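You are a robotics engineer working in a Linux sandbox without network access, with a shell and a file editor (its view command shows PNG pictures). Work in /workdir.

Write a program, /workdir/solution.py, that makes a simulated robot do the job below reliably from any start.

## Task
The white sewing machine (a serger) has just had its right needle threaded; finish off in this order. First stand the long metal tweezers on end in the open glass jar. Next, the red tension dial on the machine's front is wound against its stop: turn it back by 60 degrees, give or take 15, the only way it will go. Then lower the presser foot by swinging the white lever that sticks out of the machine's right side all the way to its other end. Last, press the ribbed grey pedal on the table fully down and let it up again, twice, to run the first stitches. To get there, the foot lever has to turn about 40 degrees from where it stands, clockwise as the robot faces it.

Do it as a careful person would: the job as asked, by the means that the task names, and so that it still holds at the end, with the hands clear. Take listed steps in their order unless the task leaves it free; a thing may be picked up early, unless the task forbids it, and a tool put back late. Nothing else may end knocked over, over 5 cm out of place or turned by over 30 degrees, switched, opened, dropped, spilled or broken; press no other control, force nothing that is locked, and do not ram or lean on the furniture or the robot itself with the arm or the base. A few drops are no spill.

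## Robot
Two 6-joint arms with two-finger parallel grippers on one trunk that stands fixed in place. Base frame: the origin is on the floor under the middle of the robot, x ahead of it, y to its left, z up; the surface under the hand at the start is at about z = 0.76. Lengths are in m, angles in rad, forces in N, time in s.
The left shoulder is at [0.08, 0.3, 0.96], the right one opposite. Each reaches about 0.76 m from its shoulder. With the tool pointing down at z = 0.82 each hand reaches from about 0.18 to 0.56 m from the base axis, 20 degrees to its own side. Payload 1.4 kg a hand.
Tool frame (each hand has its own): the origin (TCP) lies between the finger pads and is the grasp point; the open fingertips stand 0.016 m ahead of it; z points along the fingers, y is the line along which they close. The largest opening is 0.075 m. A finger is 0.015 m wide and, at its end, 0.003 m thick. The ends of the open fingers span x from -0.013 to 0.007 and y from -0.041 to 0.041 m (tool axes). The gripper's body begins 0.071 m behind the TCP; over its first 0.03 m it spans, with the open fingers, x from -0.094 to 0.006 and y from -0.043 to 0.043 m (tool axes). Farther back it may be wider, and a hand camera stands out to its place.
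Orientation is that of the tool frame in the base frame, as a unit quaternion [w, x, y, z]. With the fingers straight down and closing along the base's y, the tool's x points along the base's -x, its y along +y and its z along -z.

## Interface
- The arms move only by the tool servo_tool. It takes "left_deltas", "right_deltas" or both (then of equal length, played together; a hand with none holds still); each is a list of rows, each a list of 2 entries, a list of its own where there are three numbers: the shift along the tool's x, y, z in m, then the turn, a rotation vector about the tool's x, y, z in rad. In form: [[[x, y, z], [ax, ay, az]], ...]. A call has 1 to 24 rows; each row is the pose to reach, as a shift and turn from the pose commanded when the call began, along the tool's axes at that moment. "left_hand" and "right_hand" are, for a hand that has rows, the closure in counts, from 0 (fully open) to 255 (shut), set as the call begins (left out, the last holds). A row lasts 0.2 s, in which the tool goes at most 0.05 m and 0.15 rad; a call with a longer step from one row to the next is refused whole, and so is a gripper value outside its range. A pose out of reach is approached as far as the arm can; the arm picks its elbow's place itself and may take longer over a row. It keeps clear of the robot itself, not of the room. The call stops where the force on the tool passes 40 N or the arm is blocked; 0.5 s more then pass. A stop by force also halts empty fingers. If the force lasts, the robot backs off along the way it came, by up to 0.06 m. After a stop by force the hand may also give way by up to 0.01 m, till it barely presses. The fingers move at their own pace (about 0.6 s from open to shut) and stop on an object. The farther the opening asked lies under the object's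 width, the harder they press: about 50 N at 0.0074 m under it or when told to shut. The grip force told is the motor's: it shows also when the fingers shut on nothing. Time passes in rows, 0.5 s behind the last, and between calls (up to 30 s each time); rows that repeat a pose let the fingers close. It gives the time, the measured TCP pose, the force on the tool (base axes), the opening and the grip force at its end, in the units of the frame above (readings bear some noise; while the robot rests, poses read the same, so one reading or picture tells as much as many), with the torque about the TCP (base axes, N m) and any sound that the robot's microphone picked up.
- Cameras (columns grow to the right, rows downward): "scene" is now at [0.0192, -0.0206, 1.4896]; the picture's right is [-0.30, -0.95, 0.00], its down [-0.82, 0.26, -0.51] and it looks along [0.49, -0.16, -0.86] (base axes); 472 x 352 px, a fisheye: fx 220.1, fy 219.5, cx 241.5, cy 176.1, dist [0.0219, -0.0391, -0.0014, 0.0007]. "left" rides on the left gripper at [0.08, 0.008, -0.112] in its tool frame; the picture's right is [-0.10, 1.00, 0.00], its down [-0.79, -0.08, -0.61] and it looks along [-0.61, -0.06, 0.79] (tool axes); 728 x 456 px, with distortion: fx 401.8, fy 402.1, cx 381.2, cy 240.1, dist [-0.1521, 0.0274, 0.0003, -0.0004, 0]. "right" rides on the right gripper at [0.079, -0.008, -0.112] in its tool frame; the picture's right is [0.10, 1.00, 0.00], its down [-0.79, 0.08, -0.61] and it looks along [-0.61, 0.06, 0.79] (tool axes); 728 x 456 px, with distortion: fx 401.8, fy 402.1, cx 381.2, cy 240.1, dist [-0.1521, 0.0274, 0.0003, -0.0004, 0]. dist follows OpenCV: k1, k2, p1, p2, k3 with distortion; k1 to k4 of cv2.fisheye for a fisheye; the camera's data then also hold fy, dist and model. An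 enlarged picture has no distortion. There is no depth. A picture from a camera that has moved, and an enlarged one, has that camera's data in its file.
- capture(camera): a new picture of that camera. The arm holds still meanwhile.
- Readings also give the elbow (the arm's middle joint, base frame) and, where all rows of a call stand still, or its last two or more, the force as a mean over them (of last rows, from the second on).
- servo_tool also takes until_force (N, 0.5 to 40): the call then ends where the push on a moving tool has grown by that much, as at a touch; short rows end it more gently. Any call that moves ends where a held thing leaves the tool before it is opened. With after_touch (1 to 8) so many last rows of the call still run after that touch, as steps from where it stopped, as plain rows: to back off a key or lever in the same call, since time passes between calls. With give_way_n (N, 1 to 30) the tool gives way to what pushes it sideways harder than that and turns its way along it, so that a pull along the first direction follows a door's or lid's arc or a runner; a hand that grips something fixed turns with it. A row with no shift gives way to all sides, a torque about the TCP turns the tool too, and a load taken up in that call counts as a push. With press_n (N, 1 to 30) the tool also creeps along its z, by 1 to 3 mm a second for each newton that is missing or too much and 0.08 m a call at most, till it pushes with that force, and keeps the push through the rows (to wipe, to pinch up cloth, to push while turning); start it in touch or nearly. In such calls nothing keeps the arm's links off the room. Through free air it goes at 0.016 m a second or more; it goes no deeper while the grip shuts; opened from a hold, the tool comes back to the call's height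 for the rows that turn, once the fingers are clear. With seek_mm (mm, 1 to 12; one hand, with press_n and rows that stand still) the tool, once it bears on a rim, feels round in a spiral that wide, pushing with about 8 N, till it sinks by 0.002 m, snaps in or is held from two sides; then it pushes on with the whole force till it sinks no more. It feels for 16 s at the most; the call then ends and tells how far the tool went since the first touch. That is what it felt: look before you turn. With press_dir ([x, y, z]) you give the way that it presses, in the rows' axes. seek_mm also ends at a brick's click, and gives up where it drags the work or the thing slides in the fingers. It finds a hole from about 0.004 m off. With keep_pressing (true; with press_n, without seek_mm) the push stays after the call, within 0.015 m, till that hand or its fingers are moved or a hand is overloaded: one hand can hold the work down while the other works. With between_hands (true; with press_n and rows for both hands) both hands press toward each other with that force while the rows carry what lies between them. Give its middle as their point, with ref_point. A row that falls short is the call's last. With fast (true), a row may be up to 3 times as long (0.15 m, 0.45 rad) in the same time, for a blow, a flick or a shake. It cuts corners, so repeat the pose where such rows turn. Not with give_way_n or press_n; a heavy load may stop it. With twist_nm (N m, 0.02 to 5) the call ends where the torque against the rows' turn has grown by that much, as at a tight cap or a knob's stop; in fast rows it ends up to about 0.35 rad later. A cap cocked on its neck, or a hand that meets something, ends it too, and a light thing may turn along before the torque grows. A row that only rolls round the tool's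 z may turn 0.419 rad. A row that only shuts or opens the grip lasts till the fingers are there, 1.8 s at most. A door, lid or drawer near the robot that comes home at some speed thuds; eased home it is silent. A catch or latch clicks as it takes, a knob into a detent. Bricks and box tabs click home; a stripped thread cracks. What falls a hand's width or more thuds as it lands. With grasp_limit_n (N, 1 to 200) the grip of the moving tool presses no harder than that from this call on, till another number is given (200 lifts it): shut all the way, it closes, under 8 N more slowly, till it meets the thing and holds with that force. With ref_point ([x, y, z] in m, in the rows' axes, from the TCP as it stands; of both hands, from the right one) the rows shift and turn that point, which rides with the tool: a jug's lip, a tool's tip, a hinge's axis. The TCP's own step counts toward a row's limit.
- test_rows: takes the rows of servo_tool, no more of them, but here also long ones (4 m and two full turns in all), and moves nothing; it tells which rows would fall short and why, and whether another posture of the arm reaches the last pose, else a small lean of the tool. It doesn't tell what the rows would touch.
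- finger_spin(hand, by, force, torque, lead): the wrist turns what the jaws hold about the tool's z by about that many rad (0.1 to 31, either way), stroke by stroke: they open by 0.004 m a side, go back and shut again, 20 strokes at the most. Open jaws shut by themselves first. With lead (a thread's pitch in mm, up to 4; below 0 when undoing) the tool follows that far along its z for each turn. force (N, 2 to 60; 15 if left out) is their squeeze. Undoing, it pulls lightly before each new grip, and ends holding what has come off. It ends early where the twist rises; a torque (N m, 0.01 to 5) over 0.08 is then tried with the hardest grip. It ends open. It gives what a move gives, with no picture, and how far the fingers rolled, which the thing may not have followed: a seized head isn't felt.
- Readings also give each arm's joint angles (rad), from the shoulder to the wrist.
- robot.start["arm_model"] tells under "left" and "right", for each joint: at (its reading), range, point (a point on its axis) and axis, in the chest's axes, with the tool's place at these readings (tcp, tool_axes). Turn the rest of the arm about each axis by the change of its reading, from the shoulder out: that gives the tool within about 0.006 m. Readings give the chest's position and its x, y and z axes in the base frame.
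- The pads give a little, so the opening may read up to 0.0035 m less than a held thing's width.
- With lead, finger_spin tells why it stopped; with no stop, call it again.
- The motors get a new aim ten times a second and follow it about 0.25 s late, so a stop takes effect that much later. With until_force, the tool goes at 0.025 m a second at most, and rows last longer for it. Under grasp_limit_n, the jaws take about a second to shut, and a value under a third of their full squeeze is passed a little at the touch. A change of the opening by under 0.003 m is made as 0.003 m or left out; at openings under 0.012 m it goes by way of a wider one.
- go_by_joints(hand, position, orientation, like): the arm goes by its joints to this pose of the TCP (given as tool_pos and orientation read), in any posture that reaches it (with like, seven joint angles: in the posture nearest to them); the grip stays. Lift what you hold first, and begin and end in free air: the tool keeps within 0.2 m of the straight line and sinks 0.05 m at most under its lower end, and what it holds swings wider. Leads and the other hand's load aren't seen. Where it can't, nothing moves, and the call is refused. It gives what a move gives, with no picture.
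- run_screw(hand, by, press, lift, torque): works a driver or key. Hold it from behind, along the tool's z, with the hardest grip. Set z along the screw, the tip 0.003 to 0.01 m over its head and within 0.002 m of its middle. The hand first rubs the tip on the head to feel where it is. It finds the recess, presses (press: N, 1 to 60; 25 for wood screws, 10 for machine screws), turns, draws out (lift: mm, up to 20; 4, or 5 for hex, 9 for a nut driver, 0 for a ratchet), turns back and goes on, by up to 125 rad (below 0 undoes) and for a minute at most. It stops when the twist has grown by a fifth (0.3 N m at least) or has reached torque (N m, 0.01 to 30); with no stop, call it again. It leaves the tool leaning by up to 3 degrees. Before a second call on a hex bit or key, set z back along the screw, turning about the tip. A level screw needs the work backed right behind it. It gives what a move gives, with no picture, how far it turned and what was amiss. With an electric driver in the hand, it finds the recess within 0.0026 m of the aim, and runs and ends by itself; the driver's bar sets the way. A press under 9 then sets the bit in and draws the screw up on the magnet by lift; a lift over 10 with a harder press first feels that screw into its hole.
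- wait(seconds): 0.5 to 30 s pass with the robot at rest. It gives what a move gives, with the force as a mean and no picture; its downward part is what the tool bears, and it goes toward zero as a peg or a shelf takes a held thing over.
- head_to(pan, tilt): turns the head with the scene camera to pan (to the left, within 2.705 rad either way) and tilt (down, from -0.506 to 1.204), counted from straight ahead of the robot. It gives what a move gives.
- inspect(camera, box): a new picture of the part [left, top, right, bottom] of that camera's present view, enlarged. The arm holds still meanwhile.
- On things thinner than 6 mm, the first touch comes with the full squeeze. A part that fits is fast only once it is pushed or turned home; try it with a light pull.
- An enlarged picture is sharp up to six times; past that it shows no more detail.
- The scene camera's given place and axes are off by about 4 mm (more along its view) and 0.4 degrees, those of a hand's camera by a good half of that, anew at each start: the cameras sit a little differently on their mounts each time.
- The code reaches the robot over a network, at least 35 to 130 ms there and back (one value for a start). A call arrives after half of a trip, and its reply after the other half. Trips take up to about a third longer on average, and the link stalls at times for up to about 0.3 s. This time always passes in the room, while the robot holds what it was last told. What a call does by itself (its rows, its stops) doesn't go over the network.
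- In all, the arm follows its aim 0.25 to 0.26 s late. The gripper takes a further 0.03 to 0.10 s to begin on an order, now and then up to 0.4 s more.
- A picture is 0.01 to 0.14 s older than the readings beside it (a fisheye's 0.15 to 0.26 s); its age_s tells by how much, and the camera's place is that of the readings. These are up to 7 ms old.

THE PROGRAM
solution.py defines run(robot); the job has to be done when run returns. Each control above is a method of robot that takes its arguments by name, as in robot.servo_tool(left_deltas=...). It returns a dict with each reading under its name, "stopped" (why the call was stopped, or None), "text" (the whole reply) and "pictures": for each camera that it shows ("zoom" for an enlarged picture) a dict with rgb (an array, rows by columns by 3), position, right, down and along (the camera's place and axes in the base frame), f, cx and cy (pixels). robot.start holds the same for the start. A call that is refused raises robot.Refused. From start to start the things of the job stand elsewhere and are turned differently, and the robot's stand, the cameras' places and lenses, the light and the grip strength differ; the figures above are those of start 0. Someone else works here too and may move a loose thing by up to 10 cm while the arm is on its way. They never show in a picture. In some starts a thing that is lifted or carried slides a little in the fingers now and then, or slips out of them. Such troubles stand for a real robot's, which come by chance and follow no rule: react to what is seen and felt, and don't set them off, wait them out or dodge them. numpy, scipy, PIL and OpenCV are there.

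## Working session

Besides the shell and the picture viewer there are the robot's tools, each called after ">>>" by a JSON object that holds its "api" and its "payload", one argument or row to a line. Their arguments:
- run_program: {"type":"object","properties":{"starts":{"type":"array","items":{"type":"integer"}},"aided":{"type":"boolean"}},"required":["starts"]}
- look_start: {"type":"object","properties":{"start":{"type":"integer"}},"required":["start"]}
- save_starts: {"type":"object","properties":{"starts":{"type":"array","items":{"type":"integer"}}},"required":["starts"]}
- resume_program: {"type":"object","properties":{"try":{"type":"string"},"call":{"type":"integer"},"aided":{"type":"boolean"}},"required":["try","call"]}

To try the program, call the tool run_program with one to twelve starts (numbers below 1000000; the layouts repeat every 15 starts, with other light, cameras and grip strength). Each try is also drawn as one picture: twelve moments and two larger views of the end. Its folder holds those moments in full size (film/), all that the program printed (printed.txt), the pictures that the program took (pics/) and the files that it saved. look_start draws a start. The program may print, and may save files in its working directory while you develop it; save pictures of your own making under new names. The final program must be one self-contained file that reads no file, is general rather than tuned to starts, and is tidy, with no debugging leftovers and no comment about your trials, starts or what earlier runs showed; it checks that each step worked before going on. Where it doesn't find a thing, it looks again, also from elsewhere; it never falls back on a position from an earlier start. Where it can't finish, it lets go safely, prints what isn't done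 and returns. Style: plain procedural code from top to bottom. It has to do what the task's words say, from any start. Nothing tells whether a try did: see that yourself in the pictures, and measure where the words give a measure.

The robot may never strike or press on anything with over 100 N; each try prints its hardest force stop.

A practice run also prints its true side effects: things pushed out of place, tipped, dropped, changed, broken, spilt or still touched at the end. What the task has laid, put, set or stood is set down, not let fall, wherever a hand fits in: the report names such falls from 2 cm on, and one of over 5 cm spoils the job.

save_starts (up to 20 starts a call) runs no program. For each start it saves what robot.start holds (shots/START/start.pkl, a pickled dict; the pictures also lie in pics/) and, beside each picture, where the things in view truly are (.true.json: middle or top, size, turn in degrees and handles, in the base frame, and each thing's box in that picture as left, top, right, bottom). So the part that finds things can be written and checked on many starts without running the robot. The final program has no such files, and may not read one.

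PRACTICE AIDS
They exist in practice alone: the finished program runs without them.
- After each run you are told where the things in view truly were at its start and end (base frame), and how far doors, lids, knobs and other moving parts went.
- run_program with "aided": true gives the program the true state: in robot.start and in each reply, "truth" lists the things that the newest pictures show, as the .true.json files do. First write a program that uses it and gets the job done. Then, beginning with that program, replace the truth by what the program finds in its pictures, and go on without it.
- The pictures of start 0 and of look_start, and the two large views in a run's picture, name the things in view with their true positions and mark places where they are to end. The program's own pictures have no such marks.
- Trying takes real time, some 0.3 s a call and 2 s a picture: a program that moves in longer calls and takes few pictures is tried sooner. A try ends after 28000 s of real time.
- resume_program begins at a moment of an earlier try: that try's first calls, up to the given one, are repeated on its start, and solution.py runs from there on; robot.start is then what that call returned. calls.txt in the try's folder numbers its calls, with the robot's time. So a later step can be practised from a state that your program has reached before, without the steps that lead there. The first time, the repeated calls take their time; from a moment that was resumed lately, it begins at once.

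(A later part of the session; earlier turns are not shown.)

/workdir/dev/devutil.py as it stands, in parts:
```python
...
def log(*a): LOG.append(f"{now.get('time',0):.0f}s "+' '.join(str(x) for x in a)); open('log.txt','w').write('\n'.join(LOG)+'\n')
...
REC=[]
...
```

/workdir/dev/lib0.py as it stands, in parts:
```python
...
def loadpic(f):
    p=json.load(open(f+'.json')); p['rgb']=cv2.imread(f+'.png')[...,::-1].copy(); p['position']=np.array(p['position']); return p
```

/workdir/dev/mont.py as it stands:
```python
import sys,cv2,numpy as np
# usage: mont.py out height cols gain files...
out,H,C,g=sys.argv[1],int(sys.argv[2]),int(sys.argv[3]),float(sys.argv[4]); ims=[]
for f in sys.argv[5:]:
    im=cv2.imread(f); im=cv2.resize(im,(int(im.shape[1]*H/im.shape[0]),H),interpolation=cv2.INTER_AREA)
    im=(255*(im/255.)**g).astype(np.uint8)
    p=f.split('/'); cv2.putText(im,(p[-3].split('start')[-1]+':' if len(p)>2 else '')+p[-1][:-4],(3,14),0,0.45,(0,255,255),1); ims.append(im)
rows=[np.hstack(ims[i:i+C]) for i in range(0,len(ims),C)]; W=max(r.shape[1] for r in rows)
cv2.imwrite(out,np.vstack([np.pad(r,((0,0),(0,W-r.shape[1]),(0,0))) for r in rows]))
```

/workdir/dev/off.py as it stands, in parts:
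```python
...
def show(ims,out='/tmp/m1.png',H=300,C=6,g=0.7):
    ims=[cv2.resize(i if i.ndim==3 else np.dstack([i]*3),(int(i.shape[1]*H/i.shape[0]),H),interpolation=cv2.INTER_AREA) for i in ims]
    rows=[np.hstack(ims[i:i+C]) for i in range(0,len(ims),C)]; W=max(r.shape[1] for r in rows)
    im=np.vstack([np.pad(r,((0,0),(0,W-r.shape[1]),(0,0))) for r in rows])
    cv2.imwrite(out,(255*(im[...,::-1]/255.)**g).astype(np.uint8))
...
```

```bash
cd /workdir; cat dev/p8_tweezers.py dev/p9_controls.py dev/devutil.py dev/e7.py dev/off.py dev/build.sh
```

```text
# ---------------------------------------------------------------- the tweezers

def holding(hand):
    return now[hand + "_finger_gap"] > 0.0006


def take_tweezers(robot):
    """Find and pick up the tweezers. Gives the hand, and their free end and its direction in its axes."""
    world["jar"], = find(robot, "jar", see_jar); log('jar by head',world['jar'],tr('button jar','centre'))
    middle, to_tips = find(robot, "tweezers", see_tweezers); log('tw by head',middle,tr('tweezers','centre'))
    hand, grip = plan_pick(middle, to_tips, SIDE)
    ready(robot, hand)
    set_opening(robot, hand, 0.075)
    by_head = world["jar"]
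    picture = look_from_above(robot, hand, world["jar"], joints(hand))
    if picture:
        score, jar = see_jar(picture, by_head, 0.08); log('jar by hand',score,jar,tr('button jar','centre'))
        if score > 0.5: world["jar"] = jar
    world["head error"] = by_head - world["jar"]
    picture = look_from_above(robot, hand, middle, joints_for(hand, *pick_poses(middle, to_tips, grip)[0][0]))
    score, middle, to_tips = see_tweezers(picture, middle, 0.13); log('tw by hand',score,middle,np.degrees(np.arctan2(to_tips[1],to_tips[0])),tr('tweezers','centre'),tr('tweezers','yaw'))
    if score < SURE:
        raise RuntimeError("the tweezers aren't where they were")
    hand, grip = plan_pick(middle, to_tips, [hand])
    (high, low, down), held = pick_poses(middle, to_tips, grip)
    set_opening(robot, hand, 0.04)
    travel(robot, hand, joints_for(hand, *high))
    settle(robot, hand, *low, within=0.005)
    settle(robot, hand, down[0] + UP * 0.018, down[1], within=0.003)
    hand_view(robot,hand); log('low',tr('tweezers','centre'))
    push_home(robot, hand, [(down[0] + UP * rise, down[1]) for rise in np.arange(0.018, -0.015, -0.001)], 9)
    log('down',pose(hand)[0]-down[0],force(hand))
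    set_opening(robot, hand, 0.0); log('shut',pose(hand)[0]-down[0],now[hand+'_finger_gap'])
    settle(robot, hand, *high, within=0.01)
    hand_view(robot,hand); rep(hand,held,'lifted')
    if not holding(hand):
        raise RuntimeError("the grip is empty")
    return hand, held


def put_in_jar(robot, hand, held):
    score, jar = see_jar(head_look(robot, world["jar"], 0.18), world["jar"], 0.18); log('jar again',score,jar,tr('button jar','centre')); rep(hand,held,'waiting')
    if score > HINT: world["jar"] = jar - world["head error"]
    worth, manner = plan_place(hand, held); log('place',worth,np.degrees(manner))
    over, mouth, floor = place_poses(held, *manner)
    load = [[*(held[0] - held[1] * back), 0.008] for back in (0, 0.03, 0.06, 0.09)]
    head_look(robot, world["jar"] + UP * 0.04, 0.1)
    travel(robot, hand, joints_for(hand, *over), load, within=0.003)
    picture=head_look(robot, world["jar"] + UP * 0.04, 0.1); rep(hand,held,'over',picture); log(see_jar(picture,world['jar'],0.1),tr('button jar','centre'))
    settle(robot, hand, *mouth, within=0.003, step=0.01)
    picture=head_look(robot, world["jar"] + UP * 0.04, 0.1); rep(hand,held,'mouth',picture)
    settle(robot, hand, *floor, within=0.003, step=0.008)
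    picture=head_look(robot, world["jar"] + UP * 0.04, 0.1); rep(hand,held,'floor',picture)
    set_opening(robot, hand, 0.03); log(extra(now))
    tcp, axes = pose(hand)
    settle(robot, hand, tcp - axes[:, 2] * 0.06 + UP * 0.04, axes, within=0.01)
    world["jar_filled"] = True
    rest(robot, hand)
    picture=head_look(robot, world["jar"] + UP * 0.04, 0.1); rep(hand,held,'end',picture)


# ---------------------------------------------------------------- the dial, the lever and the pedal

def choose(ways):
    """Of the ways (hand, manner, poses) to do something, the roomiest: its hand, ready to go, and its manner."""
    def worth(way):
        room = pose_room(way[0], way[2], HAND_BALLS[1:])
        return room + 0.3 * (room > 0.3 and len(arms[way[0]]["sightings"]) > 0)

    best = max(ways, key=worth)
    if worth(best) <= 0:
        raise RuntimeError("it is out of reach")
    return best[:2]


def dial_pose(camera_side, roll, gap):
    """The pose with the TCP `gap` before the red dial's face, the fingers over and under it but for a roll."""
    axes = world["axes"] @ turn_about(0, roll) @ [[0, 0, 1], [camera_side, 0, 0], [0, camera_side, 0]]
    return at_machine([-gap, 0, 0]), axes


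def read_dial(robot, hand, camera_side):
    for roll in (0.0, 0.25, -0.25):
        settle(robot, hand, *dial_pose(camera_side, roll, 0.035), within=0.003)
        angle = see_pointer(hand_look(robot, hand, world["dial"], 0.03))
        if angle is not None:
            return angle
    raise RuntimeError("the red dial's mark isn't to be seen")


def turn_dial(robot):
    """Turn the red dial away from its stop in short bites, till its mark shows the angle asked for."""
    hand, side = choose([(hand, side, [dial_pose(side, roll, gap) for roll in (-0.3, 0.3) for gap in (0.005, 0.07)])
                         for side in (-1, 1) for hand in SIDE])
    ready(robot, hand)
    travel(robot, hand, joints_for(hand, *dial_pose(side, 0.0, 0.07)))
    set_opening(robot, hand, 0.034)
    first = angle = read_dial(robot, hand, side)
    goal = first - np.sign(first) * np.radians(60)
    log('dial',hand,side,np.degrees(first),tr('red tension dial'))
    for _ in range(7):
        if abs(goal - angle) < np.radians(5):
            break
        bite = np.clip(goal - angle, -0.58, 0.58)
        for gap in (0.022, 0.005):
            settle(robot, hand, *dial_pose(side, -bite / 2, gap), within=0.0015, step=0.005)
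        log('at dial',(pose(hand)[0]-world['dial'])@world['axes'],force(hand))
        set_opening(robot, hand, 0.0)
        log('grip',now[hand+'_finger_gap'],(pose(hand)[0]-world['dial'])@world['axes'],force(hand))
        if now[hand + "_finger_gap"] > DIAL_RADIUS:
            tcp, axes = pose(hand)
            move(robot, hand, tcp, axes @ turn_about(2, bite))
            log('turned',np.degrees(bite),np.degrees(turn_between(axes,pose(hand)[1])),now[hand+'_finger_gap'],force(hand),now[hand+'_wrist_torque'],extra(now))
        set_opening(robot, hand, 0.03)
        tcp, axes = pose(hand)
        move(robot, hand, tcp - 0.03 * axes[:, 2], axes, step=0.008)
        angle = read_dial(robot, hand, side)
        log('read',np.degrees(angle),tr('red tension dial'))
    settle(robot, hand, *dial_pose(side, 0.0, 0.07), within=0.01)
    if abs(goal - angle) > np.radians(10):
        raise RuntimeError(f"its mark has gone {np.degrees(abs(angle - first)):.0f} degrees")
    return hand


def lever_pose(manner, angle, over=0.0, back=0.0):
    """The pose in which the side of the shut fingers lies on the lever's thumb plate, or `over` it."""
    yaw, pitch = manner
    lever = turn_about(0, -angle)
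    axes = world["axes"] @ turn_about(2, yaw) @ turn_about(1, pitch) @ lever @ [[0, 0, 1], [1, 0, 0], [0, 1, 0]]
    place = at_machine(LEVER_PIVOT + lever @ [-0.006, -LEVER_OUT + 0.002, LEVER_TOP + 0.005 + over])
    return place - back * axes[:, 2], axes


def lower_foot(robot):
    """Press the lever's thumb plate down along its arc to the stop."""
    manners = np.radians([[20, 15], [35, 15], [10, 15], [20, 30], [10, 30]])
    hand, manner = choose([(hand, manner, [lever_pose(manner, LEVER_UP, 0.02, 0.07), lever_pose(manner, LEVER_UP, 0.02),
                                           lever_pose(manner, LEVER_DOWN)]) for manner in manners for hand in SIDE])
    log('lever',hand,np.degrees(manner))
    ready(robot, hand)
    travel(robot, hand, joints_for(hand, *lever_pose(manner, LEVER_UP, 0.02, 0.07)), within=0.004)
    set_opening(robot, hand, 0.0)
    settle(robot, hand, *lever_pose(manner, LEVER_UP, 0.02), within=0.003, step=0.01)
    settle(robot, hand, *lever_pose(manner, LEVER_UP, 0.008), within=0.003, step=0.01)
    angles = np.arange(LEVER_UP + 0.16, LEVER_DOWN - 0.25, -0.02)
    angle = angles[push_home(robot, hand, [lever_pose(manner, angle) for angle in angles], np.sum(angles > LEVER_DOWN + 0.3))]
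    log('lever at',np.degrees(angle))
    settle(robot, hand, *lever_pose(manner, LEVER_DOWN, 0.03), within=0.008)
    settle(robot, hand, *lever_pose(manner, LEVER_DOWN, 0.03, 0.07), within=0.01)


def pedal_pose(manner, over):
    """The pose in which the shut fingertips are `over` the raised end of the pedal."""
    heading, tilt = manner
    middle, slope = world["pedal"]
    axes = turn_about(2, heading) @ turn_about(1, np.pi - tilt)
    return middle + slope @ [0.04, 0, 0] + UP * over - FINGERTIP * axes[:, 2], axes


def press_pedal(robot):
    """Press the pedal to its stop and let it up again, twice."""
    for hand in SIDE:
        rest(robot, hand)
    world["pedal"] = find(robot, "pedal", see_pedal)
    manners = [(heading, tilt) for tilt in (0.0, 0.2, 0.4) for heading in np.radians([0, -45, 45, -90, 90])]
    hand, manner = choose([(hand, manner, [pedal_pose(manner, over) for over in (0.08, -0.025)])
                           for manner in manners for hand in SIDE])
    log('pedal',hand,manner)
    ready(robot, hand)
    travel(robot, hand, joints_for(hand, *pedal_pose(manner, 0.08)), within=0.004)
    set_opening(robot, hand, 0.0)
    overs = np.arange(0.015, -0.04, -0.001)
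    for _ in range(2):
        settle(robot, hand, *pedal_pose(manner, 0.015), within=0.003, step=0.01)
        over = overs[push_home(robot, hand, [pedal_pose(manner, over) for over in overs], np.sum(overs > -0.014))]
        log('pedal at',over)
        settle(robot, hand, *pedal_pose(manner, 0.04), within=0.008, step=0.01)
    settle(robot, hand, *pedal_pose(manner, 0.08), within=0.01)
import json,pickle
LOG=[]
np.set_printoptions(precision=4,suppress=True,linewidth=200)
def log(*a): LOG.append(f"{now.get('time',0):.0f}s "+' '.join(str(x) for x in a)); open('log.txt','w').write('\n'.join(LOG)+'\n')
def things(r):
    t=r.get('truth',[]); t=t['things'] if isinstance(t,dict) else t
    return {x['name']:x for x in t}
def extra(r): return [l for l in r['text'].split('\n') if not l.startswith(('left','right','chest','head','time'))]
def set_truth(T):
    a=np.array(T['pedal']['axis']); yaw=np.round(np.arctan2(-a[0],a[1])/(np.pi/4))*np.pi/4
    M=turn_about(2,yaw); o=np.array(T['pedal']['pivot'])-M@[0.38,-0.25,0.778]
    world.update(axes=M,dial=o+M@[0.584,-0.022,1.026],pedal=(np.array(T['pedal']['centre'])+[0,0,.005],M@turn_about(1,-0.21)),jar=np.r_[T['button jar']['centre'][:2],0.858])
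def true_tweezers(T):
    u=level(np.radians(T['tweezers']['yaw'])); return np.array(T['tweezers']['centre'])-u*0.075,u
def tr(name,key='now'): return things(now).get(name,{}).get(key)
REC=[]
def true_line():
    t=things(now)
    if 'tweezer leg' not in t or 'tweezers' not in t: return None
    c=np.array(t['tweezers']['centre']); pv=np.array(t['tweezer leg']['pivot']); return c,unit(c-pv)
def rep(hand,held,name,picture=None):
    tcp,axes=pose(hand); L=true_line(); s=''
    if L:
        c,u=L; u=u*np.sign(u@axes@held[1]); s=f"tip err tool {(axes.T@(c+u*.075-tcp)-held[0])*1000} dir {axes.T@u} tip-jar {(c+u*.075-np.array(tr('button jar','centre') or [0,0,0]))*1000}"
    log(name,now[hand+'_finger_gap'],s)
    if picture is not None:
        REC.append(dict(name=name,hand=hand,pose=(tcp,axes),held=held,picture=picture,line=L,world=dict(world),jar=tr('button jar','centre'))); pickle.dump(REC,open('REC.pkl','wb'))
def run(robot):
    raise_arms(robot); find_machine(robot)
    world['pedal']=find(robot,'pedal',see_pedal)
    hand,held=take_tweezers(robot); put_in_jar(robot,hand,held)
# offline loader: exec the parts
import sys,json,pickle,glob; sys.path.insert(0,'/workdir/dev')
for f in sorted(glob.glob('/workdir/dev/p[0-9]*.py')): exec(compile(open(f).read(),f,'exec'))
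from lib0 import loadpic, room_of
np.set_printoptions(precision=3,suppress=True,linewidth=200)
def start_truth(s): return {t['name']:t for t in json.load(open(f'/workdir/shots/{s%15}/pics/000_scene.true.json'))['things']}
def room(s): return room_of(start_truth(s))
def show(ims,out='/tmp/m1.png',H=300,C=6,g=0.7):
    ims=[cv2.resize(i if i.ndim==3 else np.dstack([i]*3),(int(i.shape[1]*H/i.shape[0]),H),interpolation=cv2.INTER_AREA) for i in ims]
    rows=[np.hstack(ims[i:i+C]) for i in range(0,len(ims),C)]; W=max(r.shape[1] for r in rows)
    im=np.vstack([np.pad(r,((0,0),(0,W-r.shape[1]),(0,0))) for r in rows])
    cv2.imwrite(out,(255*(im[...,::-1]/255.)**g).astype(np.uint8))
def init(s):
    st=pickle.load(open(f'/workdir/shots/{s%15}/start.pkl','rb')); now.update(st); world.clear()
    for hand in SIDE:
        arms[hand] = {"error": NO_ERROR, "sightings": [], "first": joints(hand)}
        tcp, axes = pose(hand); picture = st["pictures"][hand]
        arms[hand]["camera"] = (axes.T @ (picture["position"] - tcp), camera_axes(picture) @ axes)
        now[hand+'_joint angles']=np.insert(RAISED,2,0)
    M,o=room(s); T=start_truth(s)
    world.update(axes=M,dial=o+M@[0.584,-0.022,1.026],pedal=(np.array(T['pedal']['centre'])+[0,0,.005],M@turn_about(1,-0.21)))
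    if 'button jar' in T: world['jar']=np.r_[T['button jar']['centre'][:2],0.858]
    return st
cd /workdir/dev; cat p[0-9]_*.py devutil.py $1 > ../solution.py
```

>>> {"api": "run_program", "payload": {
  "starts": [1,4,11],
  "aided": true
}}

```text
start 1: the program ran to its end; ended at 167 s after 144 calls; force stops 0; side effects: none; picture: runs/011_start1/film.png
truly, at the start (base frame, m): button jar middle [0.263, -0.118, 0.809], turned 39.0 degrees; foot lever middle [0.662, -0.258, 0.951], turned to 36.0 degrees (shut -8.0, open 36.0); pedal middle [0.442, -0.35, 0.797], turned to -0.0 degrees (shut 0.0, open 12.0); foot control middle [0.442, -0.35, 0.769], turned -90.0 degrees; woven swatch middle [0.44, 0.269, 0.761], its own corners [[0.374, 0.309, 0.761], [0.38, 0.224, 0.761], [0.505, 0.23, 0.761], [0.499, 0.314, 0.761]], 100% lying open; woven swatch middle [0.445, 0.384, 0.761], its own corners [[0.386, 0.433, 0.761], [0.379, 0.349, 0.761], [0.503, 0.335, 0.761], [0.51, 0.419, 0.761]], 100% lying open; front cover middle [0.517, -0.18, 0.786], turned to 90.0 degrees (shut 0.0, open 90.0); lint brush middle [0.571, 0.369, 0.765], turned -85.0 degrees; jersey swatch middle [0.44, 0.494, 0.76], its own corners [[0.375, 0.535, 0.76], [0.379, 0.45, 0.76], [0.504, 0.454, 0.76], [0.5, 0.538, 0.76]], 100% lying open; pin dish middle [0.595, 0.222, 0.771], turned -90.0 degrees; serger plug middle [0.435, -0.535, 0.801], turned -90.0 degrees; tailors chalk middle [0.553, 0.485, 0.763], turned -90.0 degrees; needle pack middle [0.635, 0.3, 0.763], turned -96.0 degrees; needle pack middle [0.639, 0.355, 0.763], turned -89.0 degrees; differential feed dial middle [0.666, -0.239, 0.815], turned to 0.0 degrees (shut -60.0, open 60.0); serger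 cord middle [0.644, -0.41, 0.792]
truly, at the end (base frame, m): tweezers middle [0.26, -0.111, 0.833], turned 77.0 degrees; button jar middle [0.263, -0.118, 0.809], turned 39.0 degrees; foot lever middle [0.662, -0.258, 0.951], turned to 36.0 degrees (shut -8.0, open 36.0); pedal middle [0.442, -0.35, 0.797], turned to -0.0 degrees (shut 0.0, open 12.0)
truly, parts that move: foot lever turns from -8 (shut) to 36 (open) degrees: 36 at the start, 36 to 36 on the way, 36 at the end; pedal turns from 0 (shut) to 12 (open) degrees: -0 at the start, -0 to -0 on the way, -0 at the end; front cover turns from 0 (shut) to 90 (open) degrees: 90 at the start, 90 to 90 on the way, 90 at the end; differential feed dial turns from -60 (shut) to 60 (open) degrees: 0 at the start, 0 to 0 on the way, 0 at the end; looper fine-tuning knob turns from -90 (shut) to 50 (open) degrees: -0 at the start, -0 to -0 on the way, -0 at the end; feed dog slides from -3 (shut) to 3 (open) mm: 0 at the start, 0 to 0 on the way, 0 at the end; needle bar slides from 0 (shut) to 25 (open) mm: 0 at the start, 0 to 0 on the way, 0 at the end; presser foot slides from -1 (shut) to 5 (open) mm: 5 at the start, 5 to 5 on the way, 5 at the end

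start 4: the program ran to its end; ended at 244 s after 197 calls; force stops 0; side effects: none; picture: runs/011_start4/film.png
truly, at the start (base frame, m): button jar middle [0.267, -0.251, 0.809], turned -171.0 degrees; foot lever middle [0.357, -0.651, 0.951], turned to 36.0 degrees (shut -8.0, open 36.0); pedal middle [0.136, -0.56, 0.797], turned to -0.0 degrees (shut 0.0, open 12.0); feed dog middle [0.484, -0.463, 0.869], slid to 0.0 (shut -0.003, open 0.003); needle bar middle [0.483, -0.466, 0.927], slid to 0.0 (shut 0.0, open 0.025); presser foot middle [0.497, -0.477, 0.892], slid to 0.005 (shut -0.001, open 0.005); front cover middle [0.309, -0.493, 0.786], turned to 90.0 degrees (shut 0.0, open 90.0); white thread tail middle [0.543, -0.486, 0.872]; serger middle [0.455, -0.599, 1.005], turned -135.0 degrees; woven swatch middle [0.572, -0.121, 0.761], its own corners [[0.554, -0.046, 0.761], [0.498, -0.11, 0.761], [0.59, -0.194, 0.761], [0.645, -0.13, 0.761]], 100% lying open; pin dish middle [0.648, -0.264, 0.771], turned -135.0 degrees; pin cushion middle [0.658, -0.423, 0.783], turned -135.0 degrees; needle pack middle [0.732, -0.237, 0.763], turned -141.0 degrees; woven swatch middle [0.656, -0.043, 0.761], its own corners [[0.65, 0.034, 0.761], [0.585, -0.021, 0.761], [0.663, -0.119, 0.761], [0.728, -0.064, 0.761]], 100% lying open; laminated threading chart middle [0.726, -0.502, 0.896], turned -135.0 degrees; foot control middle [0.136, -0.56, 0.769], turned -135.0 degrees
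truly, at the end (base frame, m): tweezers middle [0.246, -0.207, 0.761], turned 39.0 degrees; button jar middle [0.265, -0.252, 0.809], turned -169.0 degrees; foot lever middle [0.357, -0.651, 0.951], turned to 36.0 degrees (shut -8.0, open 36.0); pedal middle [0.136, -0.56, 0.797], turned to -0.0 degrees (shut 0.0, open 12.0)
truly, parts that move: foot lever turns from -8 (shut) to 36 (open) degrees: 36 at the start, 36 to 36 on the way, 36 at the end; pedal turns from 0 (shut) to 12 (open) degrees: -0 at the start, -0 to -0 on the way, -0 at the end; feed dog slides from -3 (shut) to 3 (open) mm: 0 at the start, 0 to 0 on the way, 0 at the end; needle bar slides from 0 (shut) to 25 (open) mm: 0 at the start, 0 to 0 on the way, 0 at the end; presser foot slides from -1 (shut) to 5 (open) mm: 5 at the start, 5 to 5 on the way, 5 at the end; front cover turns from 0 (shut) to 90 (open) degrees: 90 at the start, 90 to 90 on the way, 90 at the end; red tension dial turns from -60 (shut) to 60 (open) degrees: -60 at the start, -60 to -60 on the way, -60 at the end; blue tension dial turns from -60 (shut) to 60 (open) degrees: -0 at the start, -0 to -0 on the way, -0 at the end

start 11: the program ran to its end; ended at 184 s after 168 calls; force stops 1, the hardest at 42 N; side effects: none; picture: runs/011_start11/film.png
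truly, at the start (base frame, m): tweezers middle [0.419, -0.196, 0.764], turned 29.0 degrees; button jar middle [0.425, -0.034, 0.809], turned -81.0 degrees; foot lever middle [0.762, -0.258, 0.951], turned to 36.0 degrees (shut -8.0, open 36.0); pedal middle [0.542, -0.35, 0.797], turned to -0.0 degrees (shut 0.0, open 12.0); tweezer leg middle [0.415, -0.205, 0.764], turned to -0.0 degrees (shut 0.0, open 5.0); foot control middle [0.542, -0.35, 0.769], turned -90.0 degrees; woven swatch middle [0.54, 0.269, 0.761], its own corners [[0.474, 0.309, 0.761], [0.48, 0.224, 0.761], [0.605, 0.23, 0.761], [0.599, 0.314, 0.761]], 100% lying open; woven swatch middle [0.545, 0.384, 0.761], its own corners [[0.486, 0.433, 0.761], [0.479, 0.349, 0.761], [0.603, 0.335, 0.761], [0.61, 0.419, 0.761]], 100% lying open; front cover middle [0.617, -0.18, 0.786], turned to 90.0 degrees (shut 0.0, open 90.0); jersey swatch middle [0.54, 0.494, 0.76], its own corners [[0.475, 0.535, 0.76], [0.479, 0.45, 0.76], [0.604, 0.454, 0.76], [0.6, 0.538, 0.76]], 100% lying open; serger plug middle [0.535, -0.535, 0.801], turned -90.0 degrees; pin dish middle [0.695, 0.222, 0.771], turned -90.0 degrees; fabric offcut middle [0.545, 0.572, 0.761], its own corners [[0.497, 0.582, 0.761], [0.501, 0.558, 0.761], [0.593, 0.563, 0.761], [0.588, 0.588, 0.761]], 100% lying open; looper air button middle [0.714, -0.185, 0.86], slid to -0.0 (shut 0.0, open 0.002); threading lever middle [0.696, -0.15, 0.823], turned to -0.0 degrees (shut 0.0, open 80.0); needle pack middle [0.735, 0.3, 0.763], turned -96.0 degrees
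truly, at the end (base frame, m): tweezers middle [0.429, -0.03, 0.831], turned -99.0 degrees; button jar middle [0.425, -0.034, 0.809], turned -81.0 degrees; foot lever middle [0.762, -0.258, 0.951], turned to 36.0 degrees (shut -8.0, open 36.0); pedal middle [0.542, -0.35, 0.797], turned to -0.0 degrees (shut 0.0, open 12.0)
truly, parts that move: foot lever turns from -8 (shut) to 36 (open) degrees: 36 at the start, 36 to 36 on the way, 36 at the end; pedal turns from 0 (shut) to 12 (open) degrees: -0 at the start, -0 to -0 on the way, -0 at the end; tweezer leg turns from 0 (shut) to 5 (open) degrees: -0 at the start, -0 to 4.6 on the way, -0 at the end; front cover turns from 0 (shut) to 90 (open) degrees: 90 at the start, 90 to 90 on the way, 90 at the end; looper air button slides from 0 (shut) to 2 (open) mm: -0 at the start, -0 to -0 on the way, -0 at the end; threading lever turns from 0 (shut) to 80 (open) degrees: -0 at the start, -0 to -0 on the way, -0 at the end; looper fine-tuning knob turns from -90 (shut) to 50 (open) degrees: -0 at the start, -0 to -0 on the way, -0 at the end; feed dog slides from -3 (shut) to 3 (open) mm: 0 at the start, 0 to 0 on the way, 0 at the end
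```

```bash
cd /workdir; for s in 1 4 11; do echo == $s; cut -c1-260 runs/011_start$s/log.txt; cat runs/011_start$s/printed.txt | head; done; ls runs/011_start4 runs/011_start4/pics
```

```text
== 1
31s find pedal 0.95 [ 0.4457 -0.347   0.803 ]
39s find jar 0.86 [ 0.2625 -0.1124  0.858 ]
39s jar by head [ 0.2625 -0.1124  0.858 ] [0.263, -0.118, 0.809]
48s find tweezers 0.89 [ 0.277  -0.3036  0.767 ]
48s tw by head [ 0.277  -0.3036  0.767 ] [0.271, -0.312, 0.764]
48s [(0.66, 'right', (-1, 1, 0.25)), (0.65, 'right', (-1, 1, 0)), (0.46, 'right', (-1, -1, 0.35)), (0.2, 'right', (1, 1, 0))]
105s jar by hand 0.6093437075614929 [ 0.2601 -0.118   0.858 ] [0.263, -0.118, 0.809]
114s tw by hand 0.6641165018081665 [ 0.2666 -0.3028  0.767 ] -102.00000000000003 [0.271, -0.312, 0.764] -103.0
114s [(0.66, 'right', (-1, 1, 0.25)), (0.65, 'right', (-1, 1, 0)), (0.46, 'right', (-1, -1, 0.35))]
122s low [0.271, -0.312, 0.764]
124s push 11 [-0.9465  0.3609 -0.1258] [-0.2 -0.2  0.2] [0.1 0.2 2.2] []
125s push 17 [-0.3884 -0.7138  0.4404] [0.1 0.1 0.3] [-3.3  2.5 10.1] []
126s push 17 [-0.1981 -0.6348 -0.1578] [0.5 0.8 0.6] [-3.6 -2.8 19.8] []
127s push 18 [-1.5314 -0.2555  0.2376] [0.5 1.1 0.5] [-4.6 -9.1 28.6] []
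128s down [-0.0005 -0.0011  0.0016] [ 2.9 -3.5  3.4]
130s shut [-0.0021  0.0001  0.0015] 0.001
133s lifted 0.001 tip err tool [-9.2274  3.9152  4.8732] dir [0.9605 0.0199 0.2774] tip-jar [  20.1064 -118.0126   59.7191]
136s jar again 0.8281368613243103 [ 0.2625 -0.1124  0.858 ] [0.263, -0.118, 0.809]
136s waiting 0.001 tip err tool [-8.8638  2.9601  4.448 ] dir [0.9616 0.0056 0.2742] tip-jar [  19.0198 -117.7666   59.7115]
136s place 0.9650934149601134 [90. 10.]
148s over 0.001 tip err tool [ 3.5852  6.1314 -0.5876] dir [0.9733 0.018  0.2288] tip-jar [-9.1483 -2.9277 71.5096]
148s (0.7953476905822754, array([ 0.2625, -0.1124,  0.858 ])) [0.263, -0.118, 0.809]
152s mouth 0.001 tip err tool [ 3.5398  6.7213 -0.9557] dir [0.9749 0.0103 0.2223] tip-jar [-12.1483  -1.9277  25.5096]
157s floor 0.001 tip err tool [ 2.6264  6.7597 -2.7367] dir [0.9752 0.0143 0.2208] tip-jar [-10.1483 -12.9277 -42.4904]
159s []
167s end 0.0302 
== 4
22s find pedal 0.72 [ 0.1339 -0.5542  0.803 ]
33s find jar 0.8 [ 0.2599 -0.2437  0.858 ]
33s jar by head [ 0.2599 -0.2437  0.858 ] [0.267, -0.251, 0.809]
63s find tweezers 0.34 [ 0.0146 -0.651   0.767 ]
72s find tweezers 0.46 [ 0.269 -0.537  0.767]
81s find tweezers 0.38 [ 0.4691 -0.463   0.767 ]
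148s hand find tweezers 0.49 [ 0.2786 -0.5882  0.767 ]
154s hand find tweezers 0.52 [ 0.2778 -0.5506  0.767 ]
157s hand find tweezers 0 [ 0.4691 -0.463   0.767 ]
162s hand find tweezers 0.58 [ 0.033  -0.5094  0.767 ]
166s hand find tweezers 0.83 [ 0.0346 -0.503   0.767 ]
166s tw by head [ 0.0346 -0.503   0.767 ] [0.037, -0.486, 0.764]
166s [(0.21, 'right', (1, 1, 0))]
175s jar by hand 0.48691481351852417 [ 0.2607 -0.2525  0.858 ] [0.267, -0.251, 0.809]
178s tw by hand 0.8276420831680298 [ 0.0338 -0.5022  0.767 ] 72.0 [0.037, -0.486, 0.764] 72.0
178s [(0.23, 'right', (1, 1, 0))]
186s low [0.037, -0.486, 0.764]
188s push 9 [-0.3502  1.4305  0.205 ] [-0.   0.   0.2] [ 0.2 -0.7  1.7] []
189s push 16 [0.629  0.4289 0.336 ] [-0.   0.1  0. ] [0.1 2.2 5. ] []
190s push 16 [ 0.0808  0.1541 -0.2634] [-0.   0.   0.1] [-0.8  2.4 12.7] []
192s push 17 [ 0.0785 -0.623   0.3387] [-0.1 -0.1  0.1] [-1.2  3.5 21.1] []
193s down [0.0008 0.0002 0.0023] [-1.3 -2.7  4.6]
195s shut [0.0008 0.0001 0.0024] 0.002
198s lifted 0.002 tip err tool [ 4.8603 -7.412  56.3306] dir [ 0.9261 -0.0299  0.3761] tip-jar [-214.2391 -177.7428    9.9398]
201s jar again 0.8062410354614258 [ 0.2599 -0.2437  0.858 ] [0.267, -0.251, 0.809]
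201s waiting 0.002 tip err tool [ 4.8603 -7.412  56.3306] dir [ 0.9261 -0.0299  0.3761] tip-jar [-214.2391 -177.7428    9.9398]
201s place 0.5203597873380532 [60. 20.]
213s over 0.002 tip err tool [ 3.9366 -5.7393 56.5128] dir [ 0.9248 -0.045   0.3777] tip-jar [23.6061 51.1515 52.1504]
213s (0.7708988785743713, array([ 0.2599, -0.2437,  0.858 ])) [0.267, -0.251, 0.809]
218s mouth 0.002 tip err tool [ 3.7472 -6.475  56.5228] dir [ 0.9242 -0.0457  0.3793] tip-jar [24.6061 50.1515  6.1504]
229s floor 0.002 tip err tool [ 1.2669 -7.297  50.6727] dir [ 0.9423 -0.0403  0.3325] tip-jar [ 21.7516  37.1503 -48.7703]
231s []
244s end 0.0302 
== 11
38s find pedal 0.95 [ 0.5428 -0.3502  0.803 ]
49s find jar 0.79 [ 0.4184 -0.0331  0.858 ]
49s jar by head [ 0.4184 -0.0331  0.858 ] [0.425, -0.034, 0.809]
62s find tweezers 0.73 [ 0.414  -0.2051  0.767 ]
62s tw by head [ 0.414  -0.2051  0.767 ] [0.419, -0.196, 0.764]
62s [(0.86, 'right', (1, -1, 0.35))]
114s jar by hand 0.6841832399368286 [ 0.42   -0.0339  0.858 ] [0.425, -0.034, 0.809]
120s tw by hand 0.9291642308235168 [ 0.4164 -0.1995  0.767 ] 29.999999999999996 [0.419, -0.196, 0.764] 29.0
120s [(0.86, 'right', (1, -1, 0.35))]
129s low [0.419, -0.196, 0.764]
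130s push 8 [ 0.9039 -0.1885 -0.1905] [0.1 0.1 0. ] [-1.1  1.3  1.9] []
131s push 15 [-0.2549 -0.3533 -0.3311] [-0.2  0.   0.2] [-2.   0.   5.6] []
132s push 16 [-0.444  -0.6823 -0.2494] [-0.2  0.1  0.3] [-3.9 -0.1 13.4] []
134s push 17 [-0.2808  0.7995 -0.1384] [-0.3  0.  -0.1] [-4.5 -3.2 23.8] []
135s push 19 [-0.6335  0.3414 -0.1876] [-0.6  0.   0.1] [-8.  -3.9 31.4] []
136s down [-0.0046 -0.0006  0.0021] [-1.  -0.1  6. ]
138s shut [-0.003  -0.0007  0.002 ] 0.002
142s lifted 0.002 tip err tool [-4.979  -3.1622  4.4666] dir [-0.9407 -0.0173  0.3389] tip-jar [  62.3988 -126.2849   72.    ]
144s jar again 0.7406727075576782 [ 0.4184 -0.0331  0.858 ] [0.425, -0.034, 0.809]
144s waiting 0.002 tip err tool [-4.8104 -2.956   2.9896] dir [-0.9451 -0.0174  0.3263] tip-jar [  62.3911 -126.2892   74.1472]
144s place 0.6601958753750672 [105.  20.]
154s over 0.002 tip err tool [-10.5438  -5.2658   5.7741] dir [-0.9487 -0.0054  0.3161] tip-jar [-8.0272 -3.7289 63.2724]
154s (0.7134448289871216, array([ 0.4184, -0.0331,  0.858 ])) [0.425, -0.034, 0.809]
160s mouth 0.002 tip err tool [-10.742   -5.007    6.4869] dir [-0.9452 -0.0091  0.3263] tip-jar [-10.2646  -3.3828  15.0282]
171s floor 0.002 tip err tool [-8.144  -3.8146 -2.1863] dir [-0.9616 -0.0107  0.2743] tip-jar [ -1.9662 -23.1353 -43.166 ]
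172s ['stops so far: 1, the hardest at 42 N']
184s end 0.0299 
runs/011_start4:
REC.pkl
calls.txt
film
film.png
log.txt
pics
printed.txt
solution.py

runs/011_start4/pics:
000_left.json
000_left.png
000_right.json
000_right.png
000_scene.json
000_scene.png
006_scene.json
006_scene.png
007_zoom.json
007_zoom.png
010_scene.json
010_scene.png
011_zoom.json
011_zoom.png
014_scene.json
014_scene.png
015_zoom.json
015_zoom.png
018_scene.json
018_scene.png
019_zoom.json
019_zoom.png
022_scene.json
022_scene.png
023_zoom.json
023_zoom.png
026_scene.json
026_scene.png
027_zoom.json
027_zoom.png
030_scene.json
030_scene.png
031_zoom.json
031_zoom.png
034_scene.json
034_scene.png
035_zoom.json
035_zoom.png
038_scene.json
038_scene.png
039_zoom.json
039_zoom.png
042_scene.json
042_scene.png
043_zoom.json
043_zoom.png
047_scene.json
047_scene.png
048_zoom.json
048_zoom.png
052_scene.json
052_scene.png
053_zoom.json
053_zoom.png
057_scene.json
057_scene.png
058_zoom.json
058_zoom.png
062_scene.json
062_scene.png
063_zoom.json
063_zoom.png
066_scene.json
066_scene.png
067_zoom.json
067_zoom.png
070_scene.json
070_scene.png
071_zoom.json
071_zoom.png
074_scene.json
074_scene.png
075_zoom.json
075_zoom.png
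078_scene.json
078_scene.png
079_zoom.json
079_zoom.png
082_scene.json
082_scene.png
083_zoom.json
083_zoom.png
086_scene.json
086_scene.png
087_zoom.json
087_zoom.png
093_right.json
093_right.png
094_zoom.json
094_zoom.png
100_right.json
100_right.png
101_zoom.json
101_zoom.png
106_right.json
106_right.png
107_zoom.json
107_zoom.png
111_right.json
111_right.png
112_zoom.json
112_zoom.png
116_right.json
116_right.png
117_zoom.json
117_zoom.png
120_right.json
120_right.png
121_zoom.json
121_zoom.png
125_right.json
125_right.png
126_zoom.json
126_zoom.png
130_right.json
130_right.png
134_right.json
134_right.png
140_right.json
140_right.png
143_right.json
143_right.png
148_right.json
148_right.png
151_right.json
151_right.png
158_right.json
158_right.png
168_right.json
168_right.png
171_scene.json
171_scene.png
172_zoom.json
172_zoom.png
175_scene.json
175_scene.png
176_zoom.json
176_zoom.png
182_scene.json
182_scene.png
183_zoom.json
183_zoom.png
187_scene.json
187_scene.png
188_zoom.json
188_zoom.png
200_scene.json
200_scene.png
201_zoom.json
201_zoom.png
215_scene.json
215_scene.png
216_zoom.json
216_zoom.png
```

View /workdir/runs/011_start4/film.png

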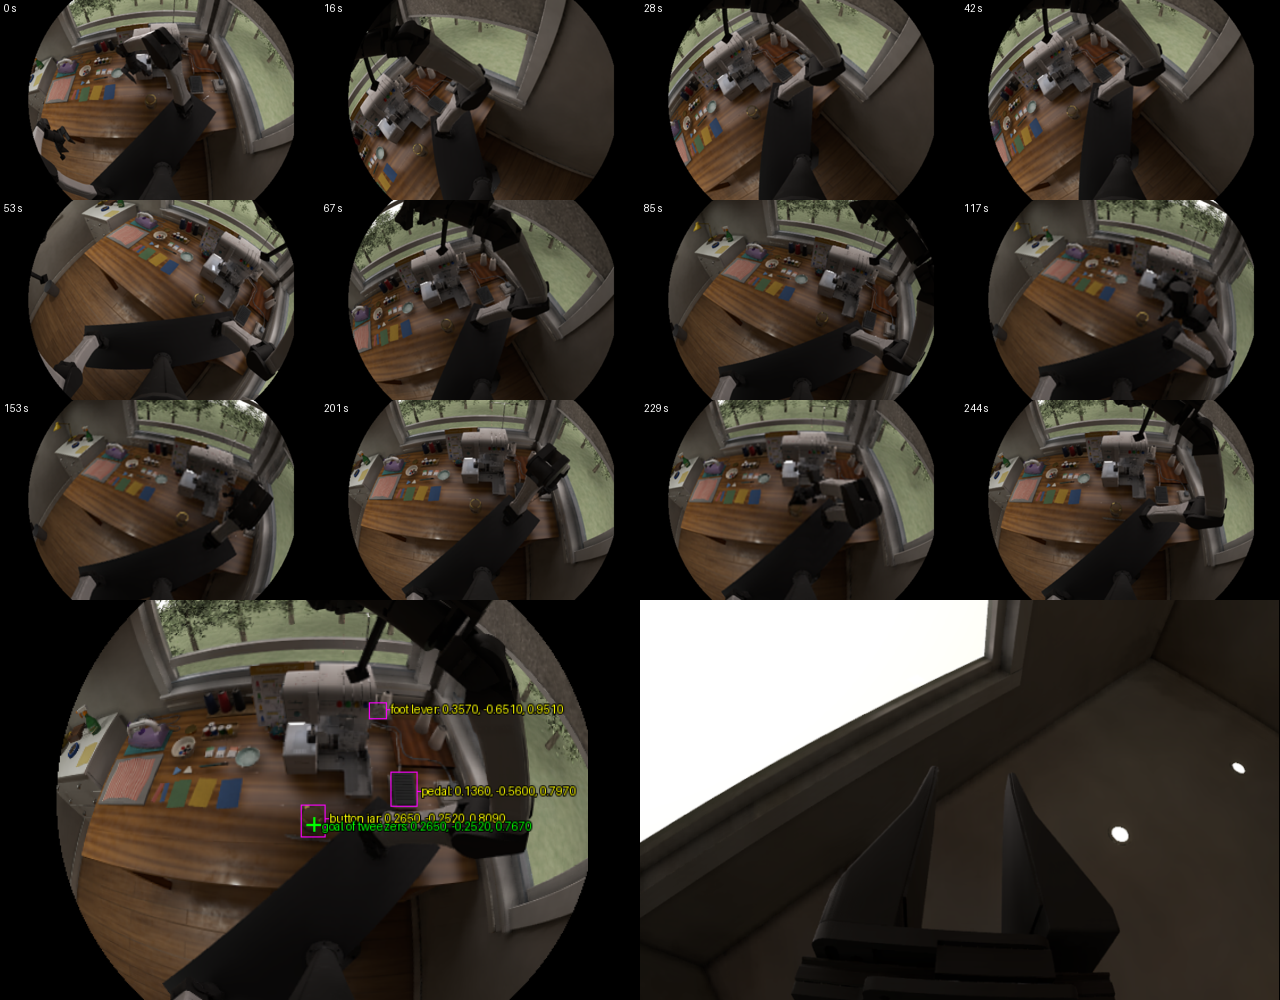

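```bash
cd /workdir; ls runs/011_start1/pics | tail -24 | grep png; ls runs/011_start11/pics | tail -24 | grep png; python dev/mont.py /tmp/m1.png 400 3 0.7 runs/011_start4/pics/{151_right,158_right,168_right,183_zoom,188_zoom,201_zoom}.png
```

```text
129_scene.png
130_zoom.png
133_scene.png
134_zoom.png
141_scene.png
142_zoom.png
146_scene.png
147_zoom.png
151_scene.png
152_zoom.png
159_scene.png
160_zoom.png
142_scene.png
143_zoom.png
146_scene.png
147_zoom.png
152_scene.png
153_zoom.png
158_scene.png
159_zoom.png
171_scene.png
172_zoom.png
181_scene.png
182_zoom.png
```

View /tmp/m1.png

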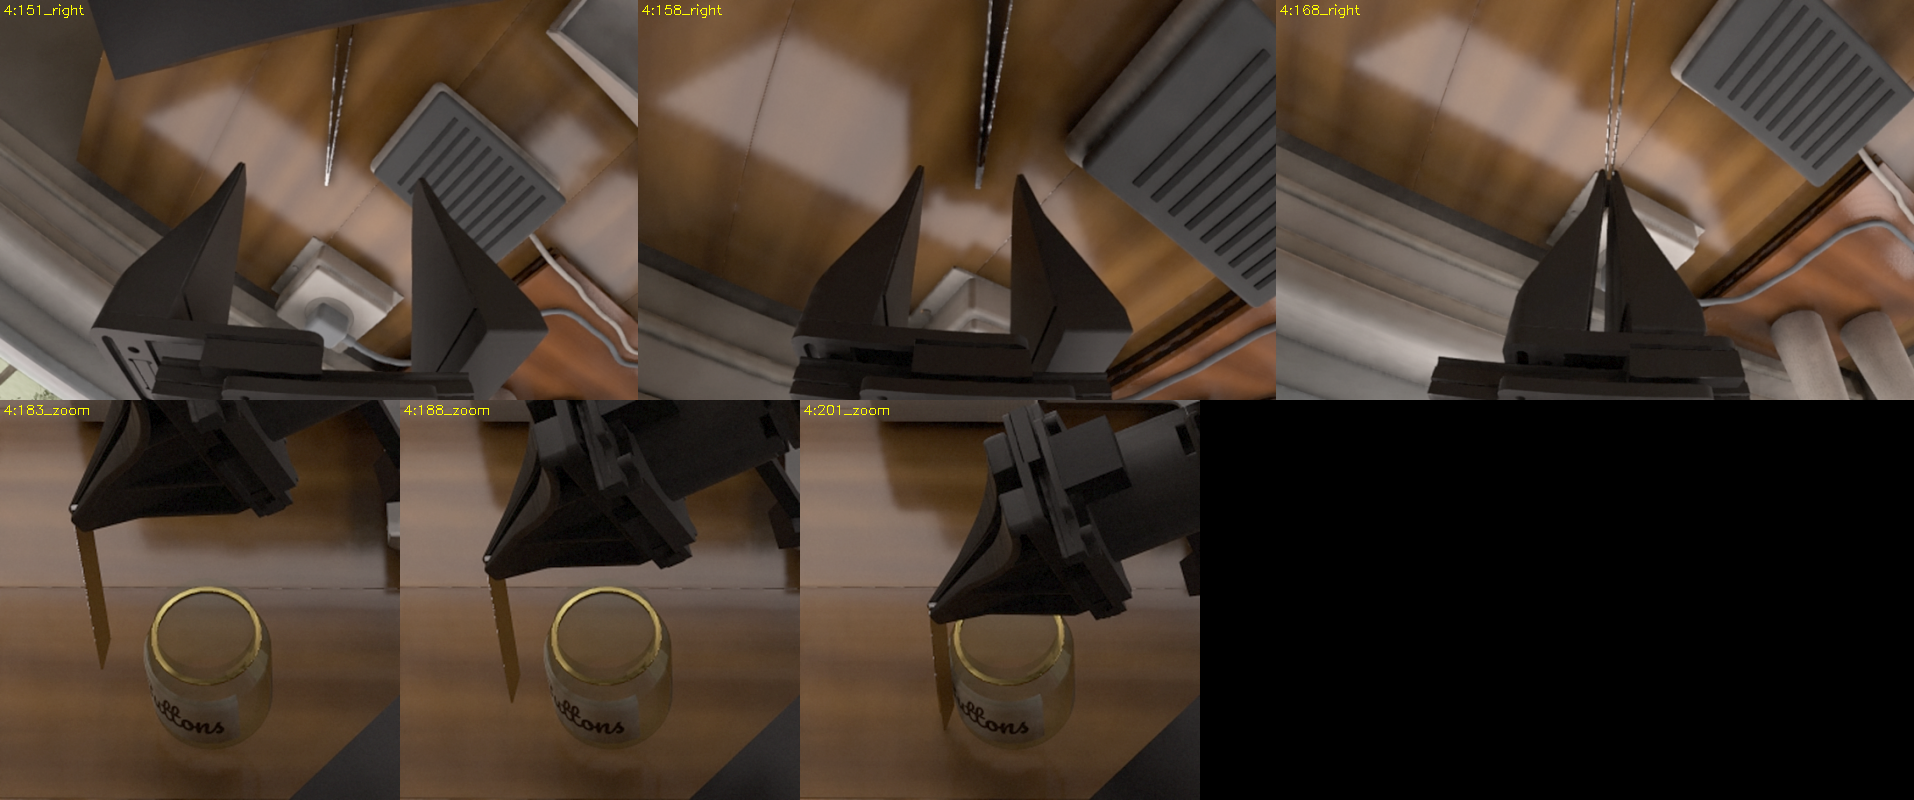

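```bash
cd /workdir; cat > /tmp/a1.py <<'E'
exec(open('/workdir/dev/off.py').read())
ims=[]
for s,bg in ((1,134),(4,176),(11,147)):
    R=pickle.load(open(f'runs/011_start{s}/REC.pkl','rb'))
    B=loadpic(f'runs/011_start{s}/pics/{bg:03d}_zoom.png')
    print(B['rgb'].shape,B['f'],B['position'],R[0]['picture']['position'])
    a=R[0]['picture']['rgb']; 
    d=np.log(cv2.GaussianBlur(a.astype(np.float32),(0,0),1)+8)-np.log(cv2.GaussianBlur(B['rgb'].astype(np.float32),(0,0),1)+8)
    ims+= [a,np.clip(128+d*200,0,255).astype(np.uint8),R[2]['picture']['rgb'],R[3]['picture']['rgb']]
show(ims,H=450,C=4)
E
python /tmp/a1.py
```

```text
Traceback (most recent call last):
  File "/tmp/a1.py", line 5, in <module>
    B=loadpic(f'runs/011_start{s}/pics/{bg:03d}_zoom.png')
  File "/workdir/dev/lib0.py", line 63, in loadpic
    p=json.load(open(f+'.json')); p['rgb']=cv2.imread(f+'.png')[...,::-1].copy(); p['position']=np.array(p['position']); return p
                ~~~~^^^^^^^^^^^
FileNotFoundError: [Errno 2] No such file or directory: 'runs/011_start1/pics/134_zoom.png.json'
```

View /tmp/m1.png

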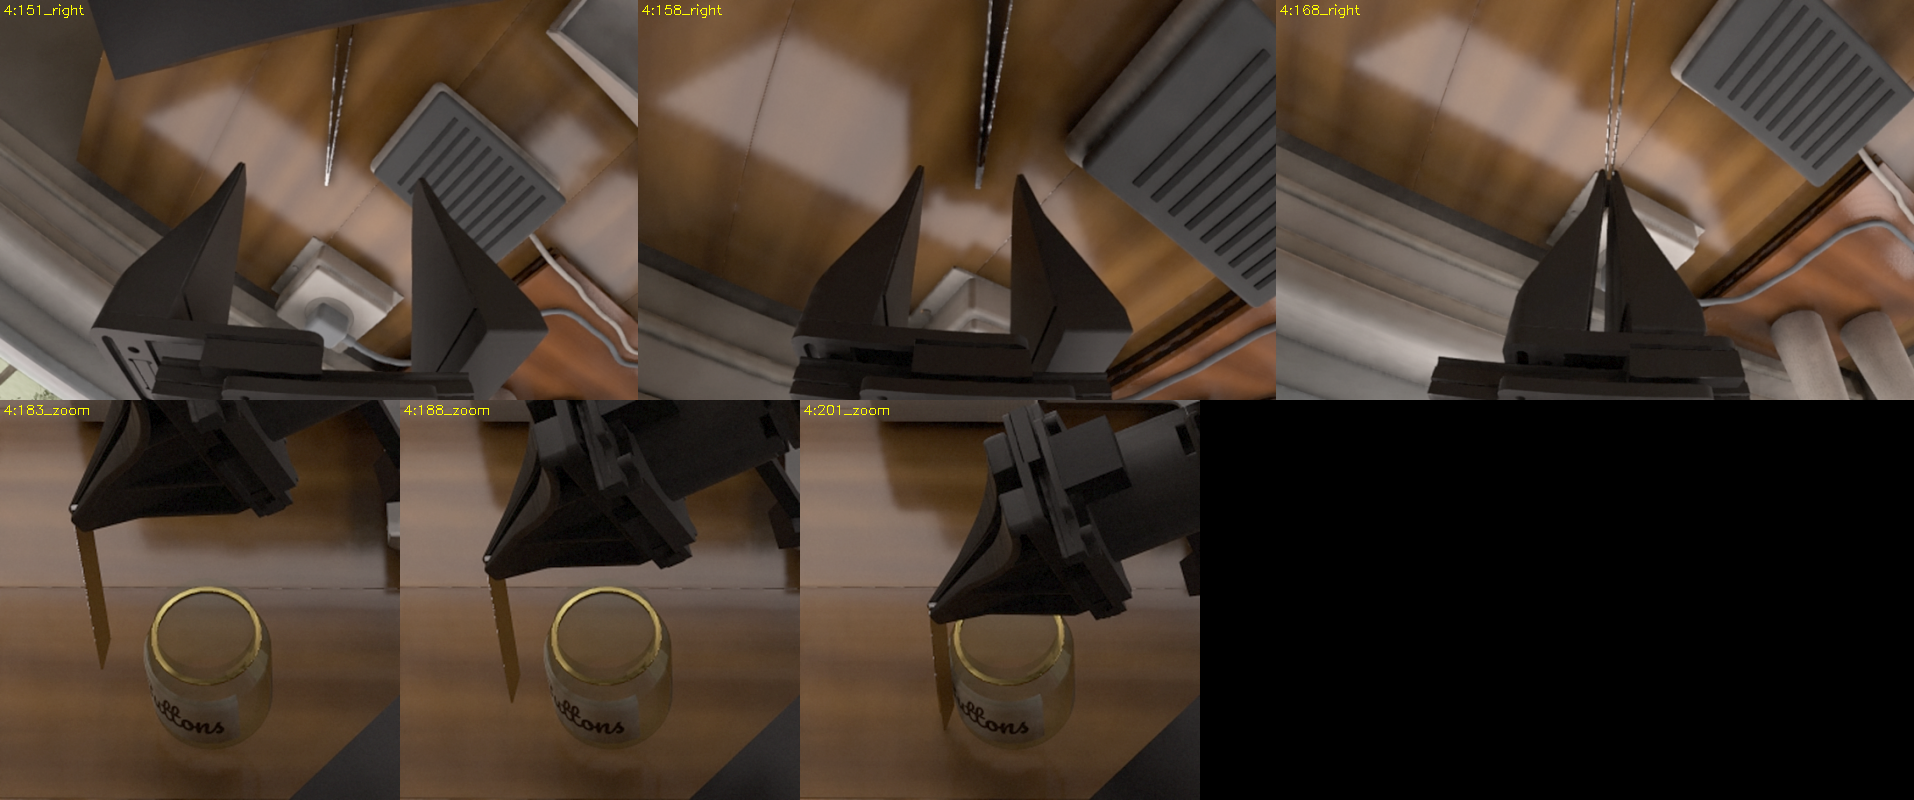

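```bash
cd /workdir; sed -i "s/_zoom.png')/_zoom')/" /tmp/a1.py; python /tmp/a1.py
```

```text
(472, 472, 3) 1481.4 [ 0.009 -0.026  1.483] [ 0.009 -0.026  1.483]
(472, 472, 3) 1558.8 [ 0.002 -0.048  1.489] [ 0.002 -0.048  1.489]
(472, 472, 3) 1648.4 [ 0.026 -0.006  1.494] [ 0.026 -0.006  1.494]
```

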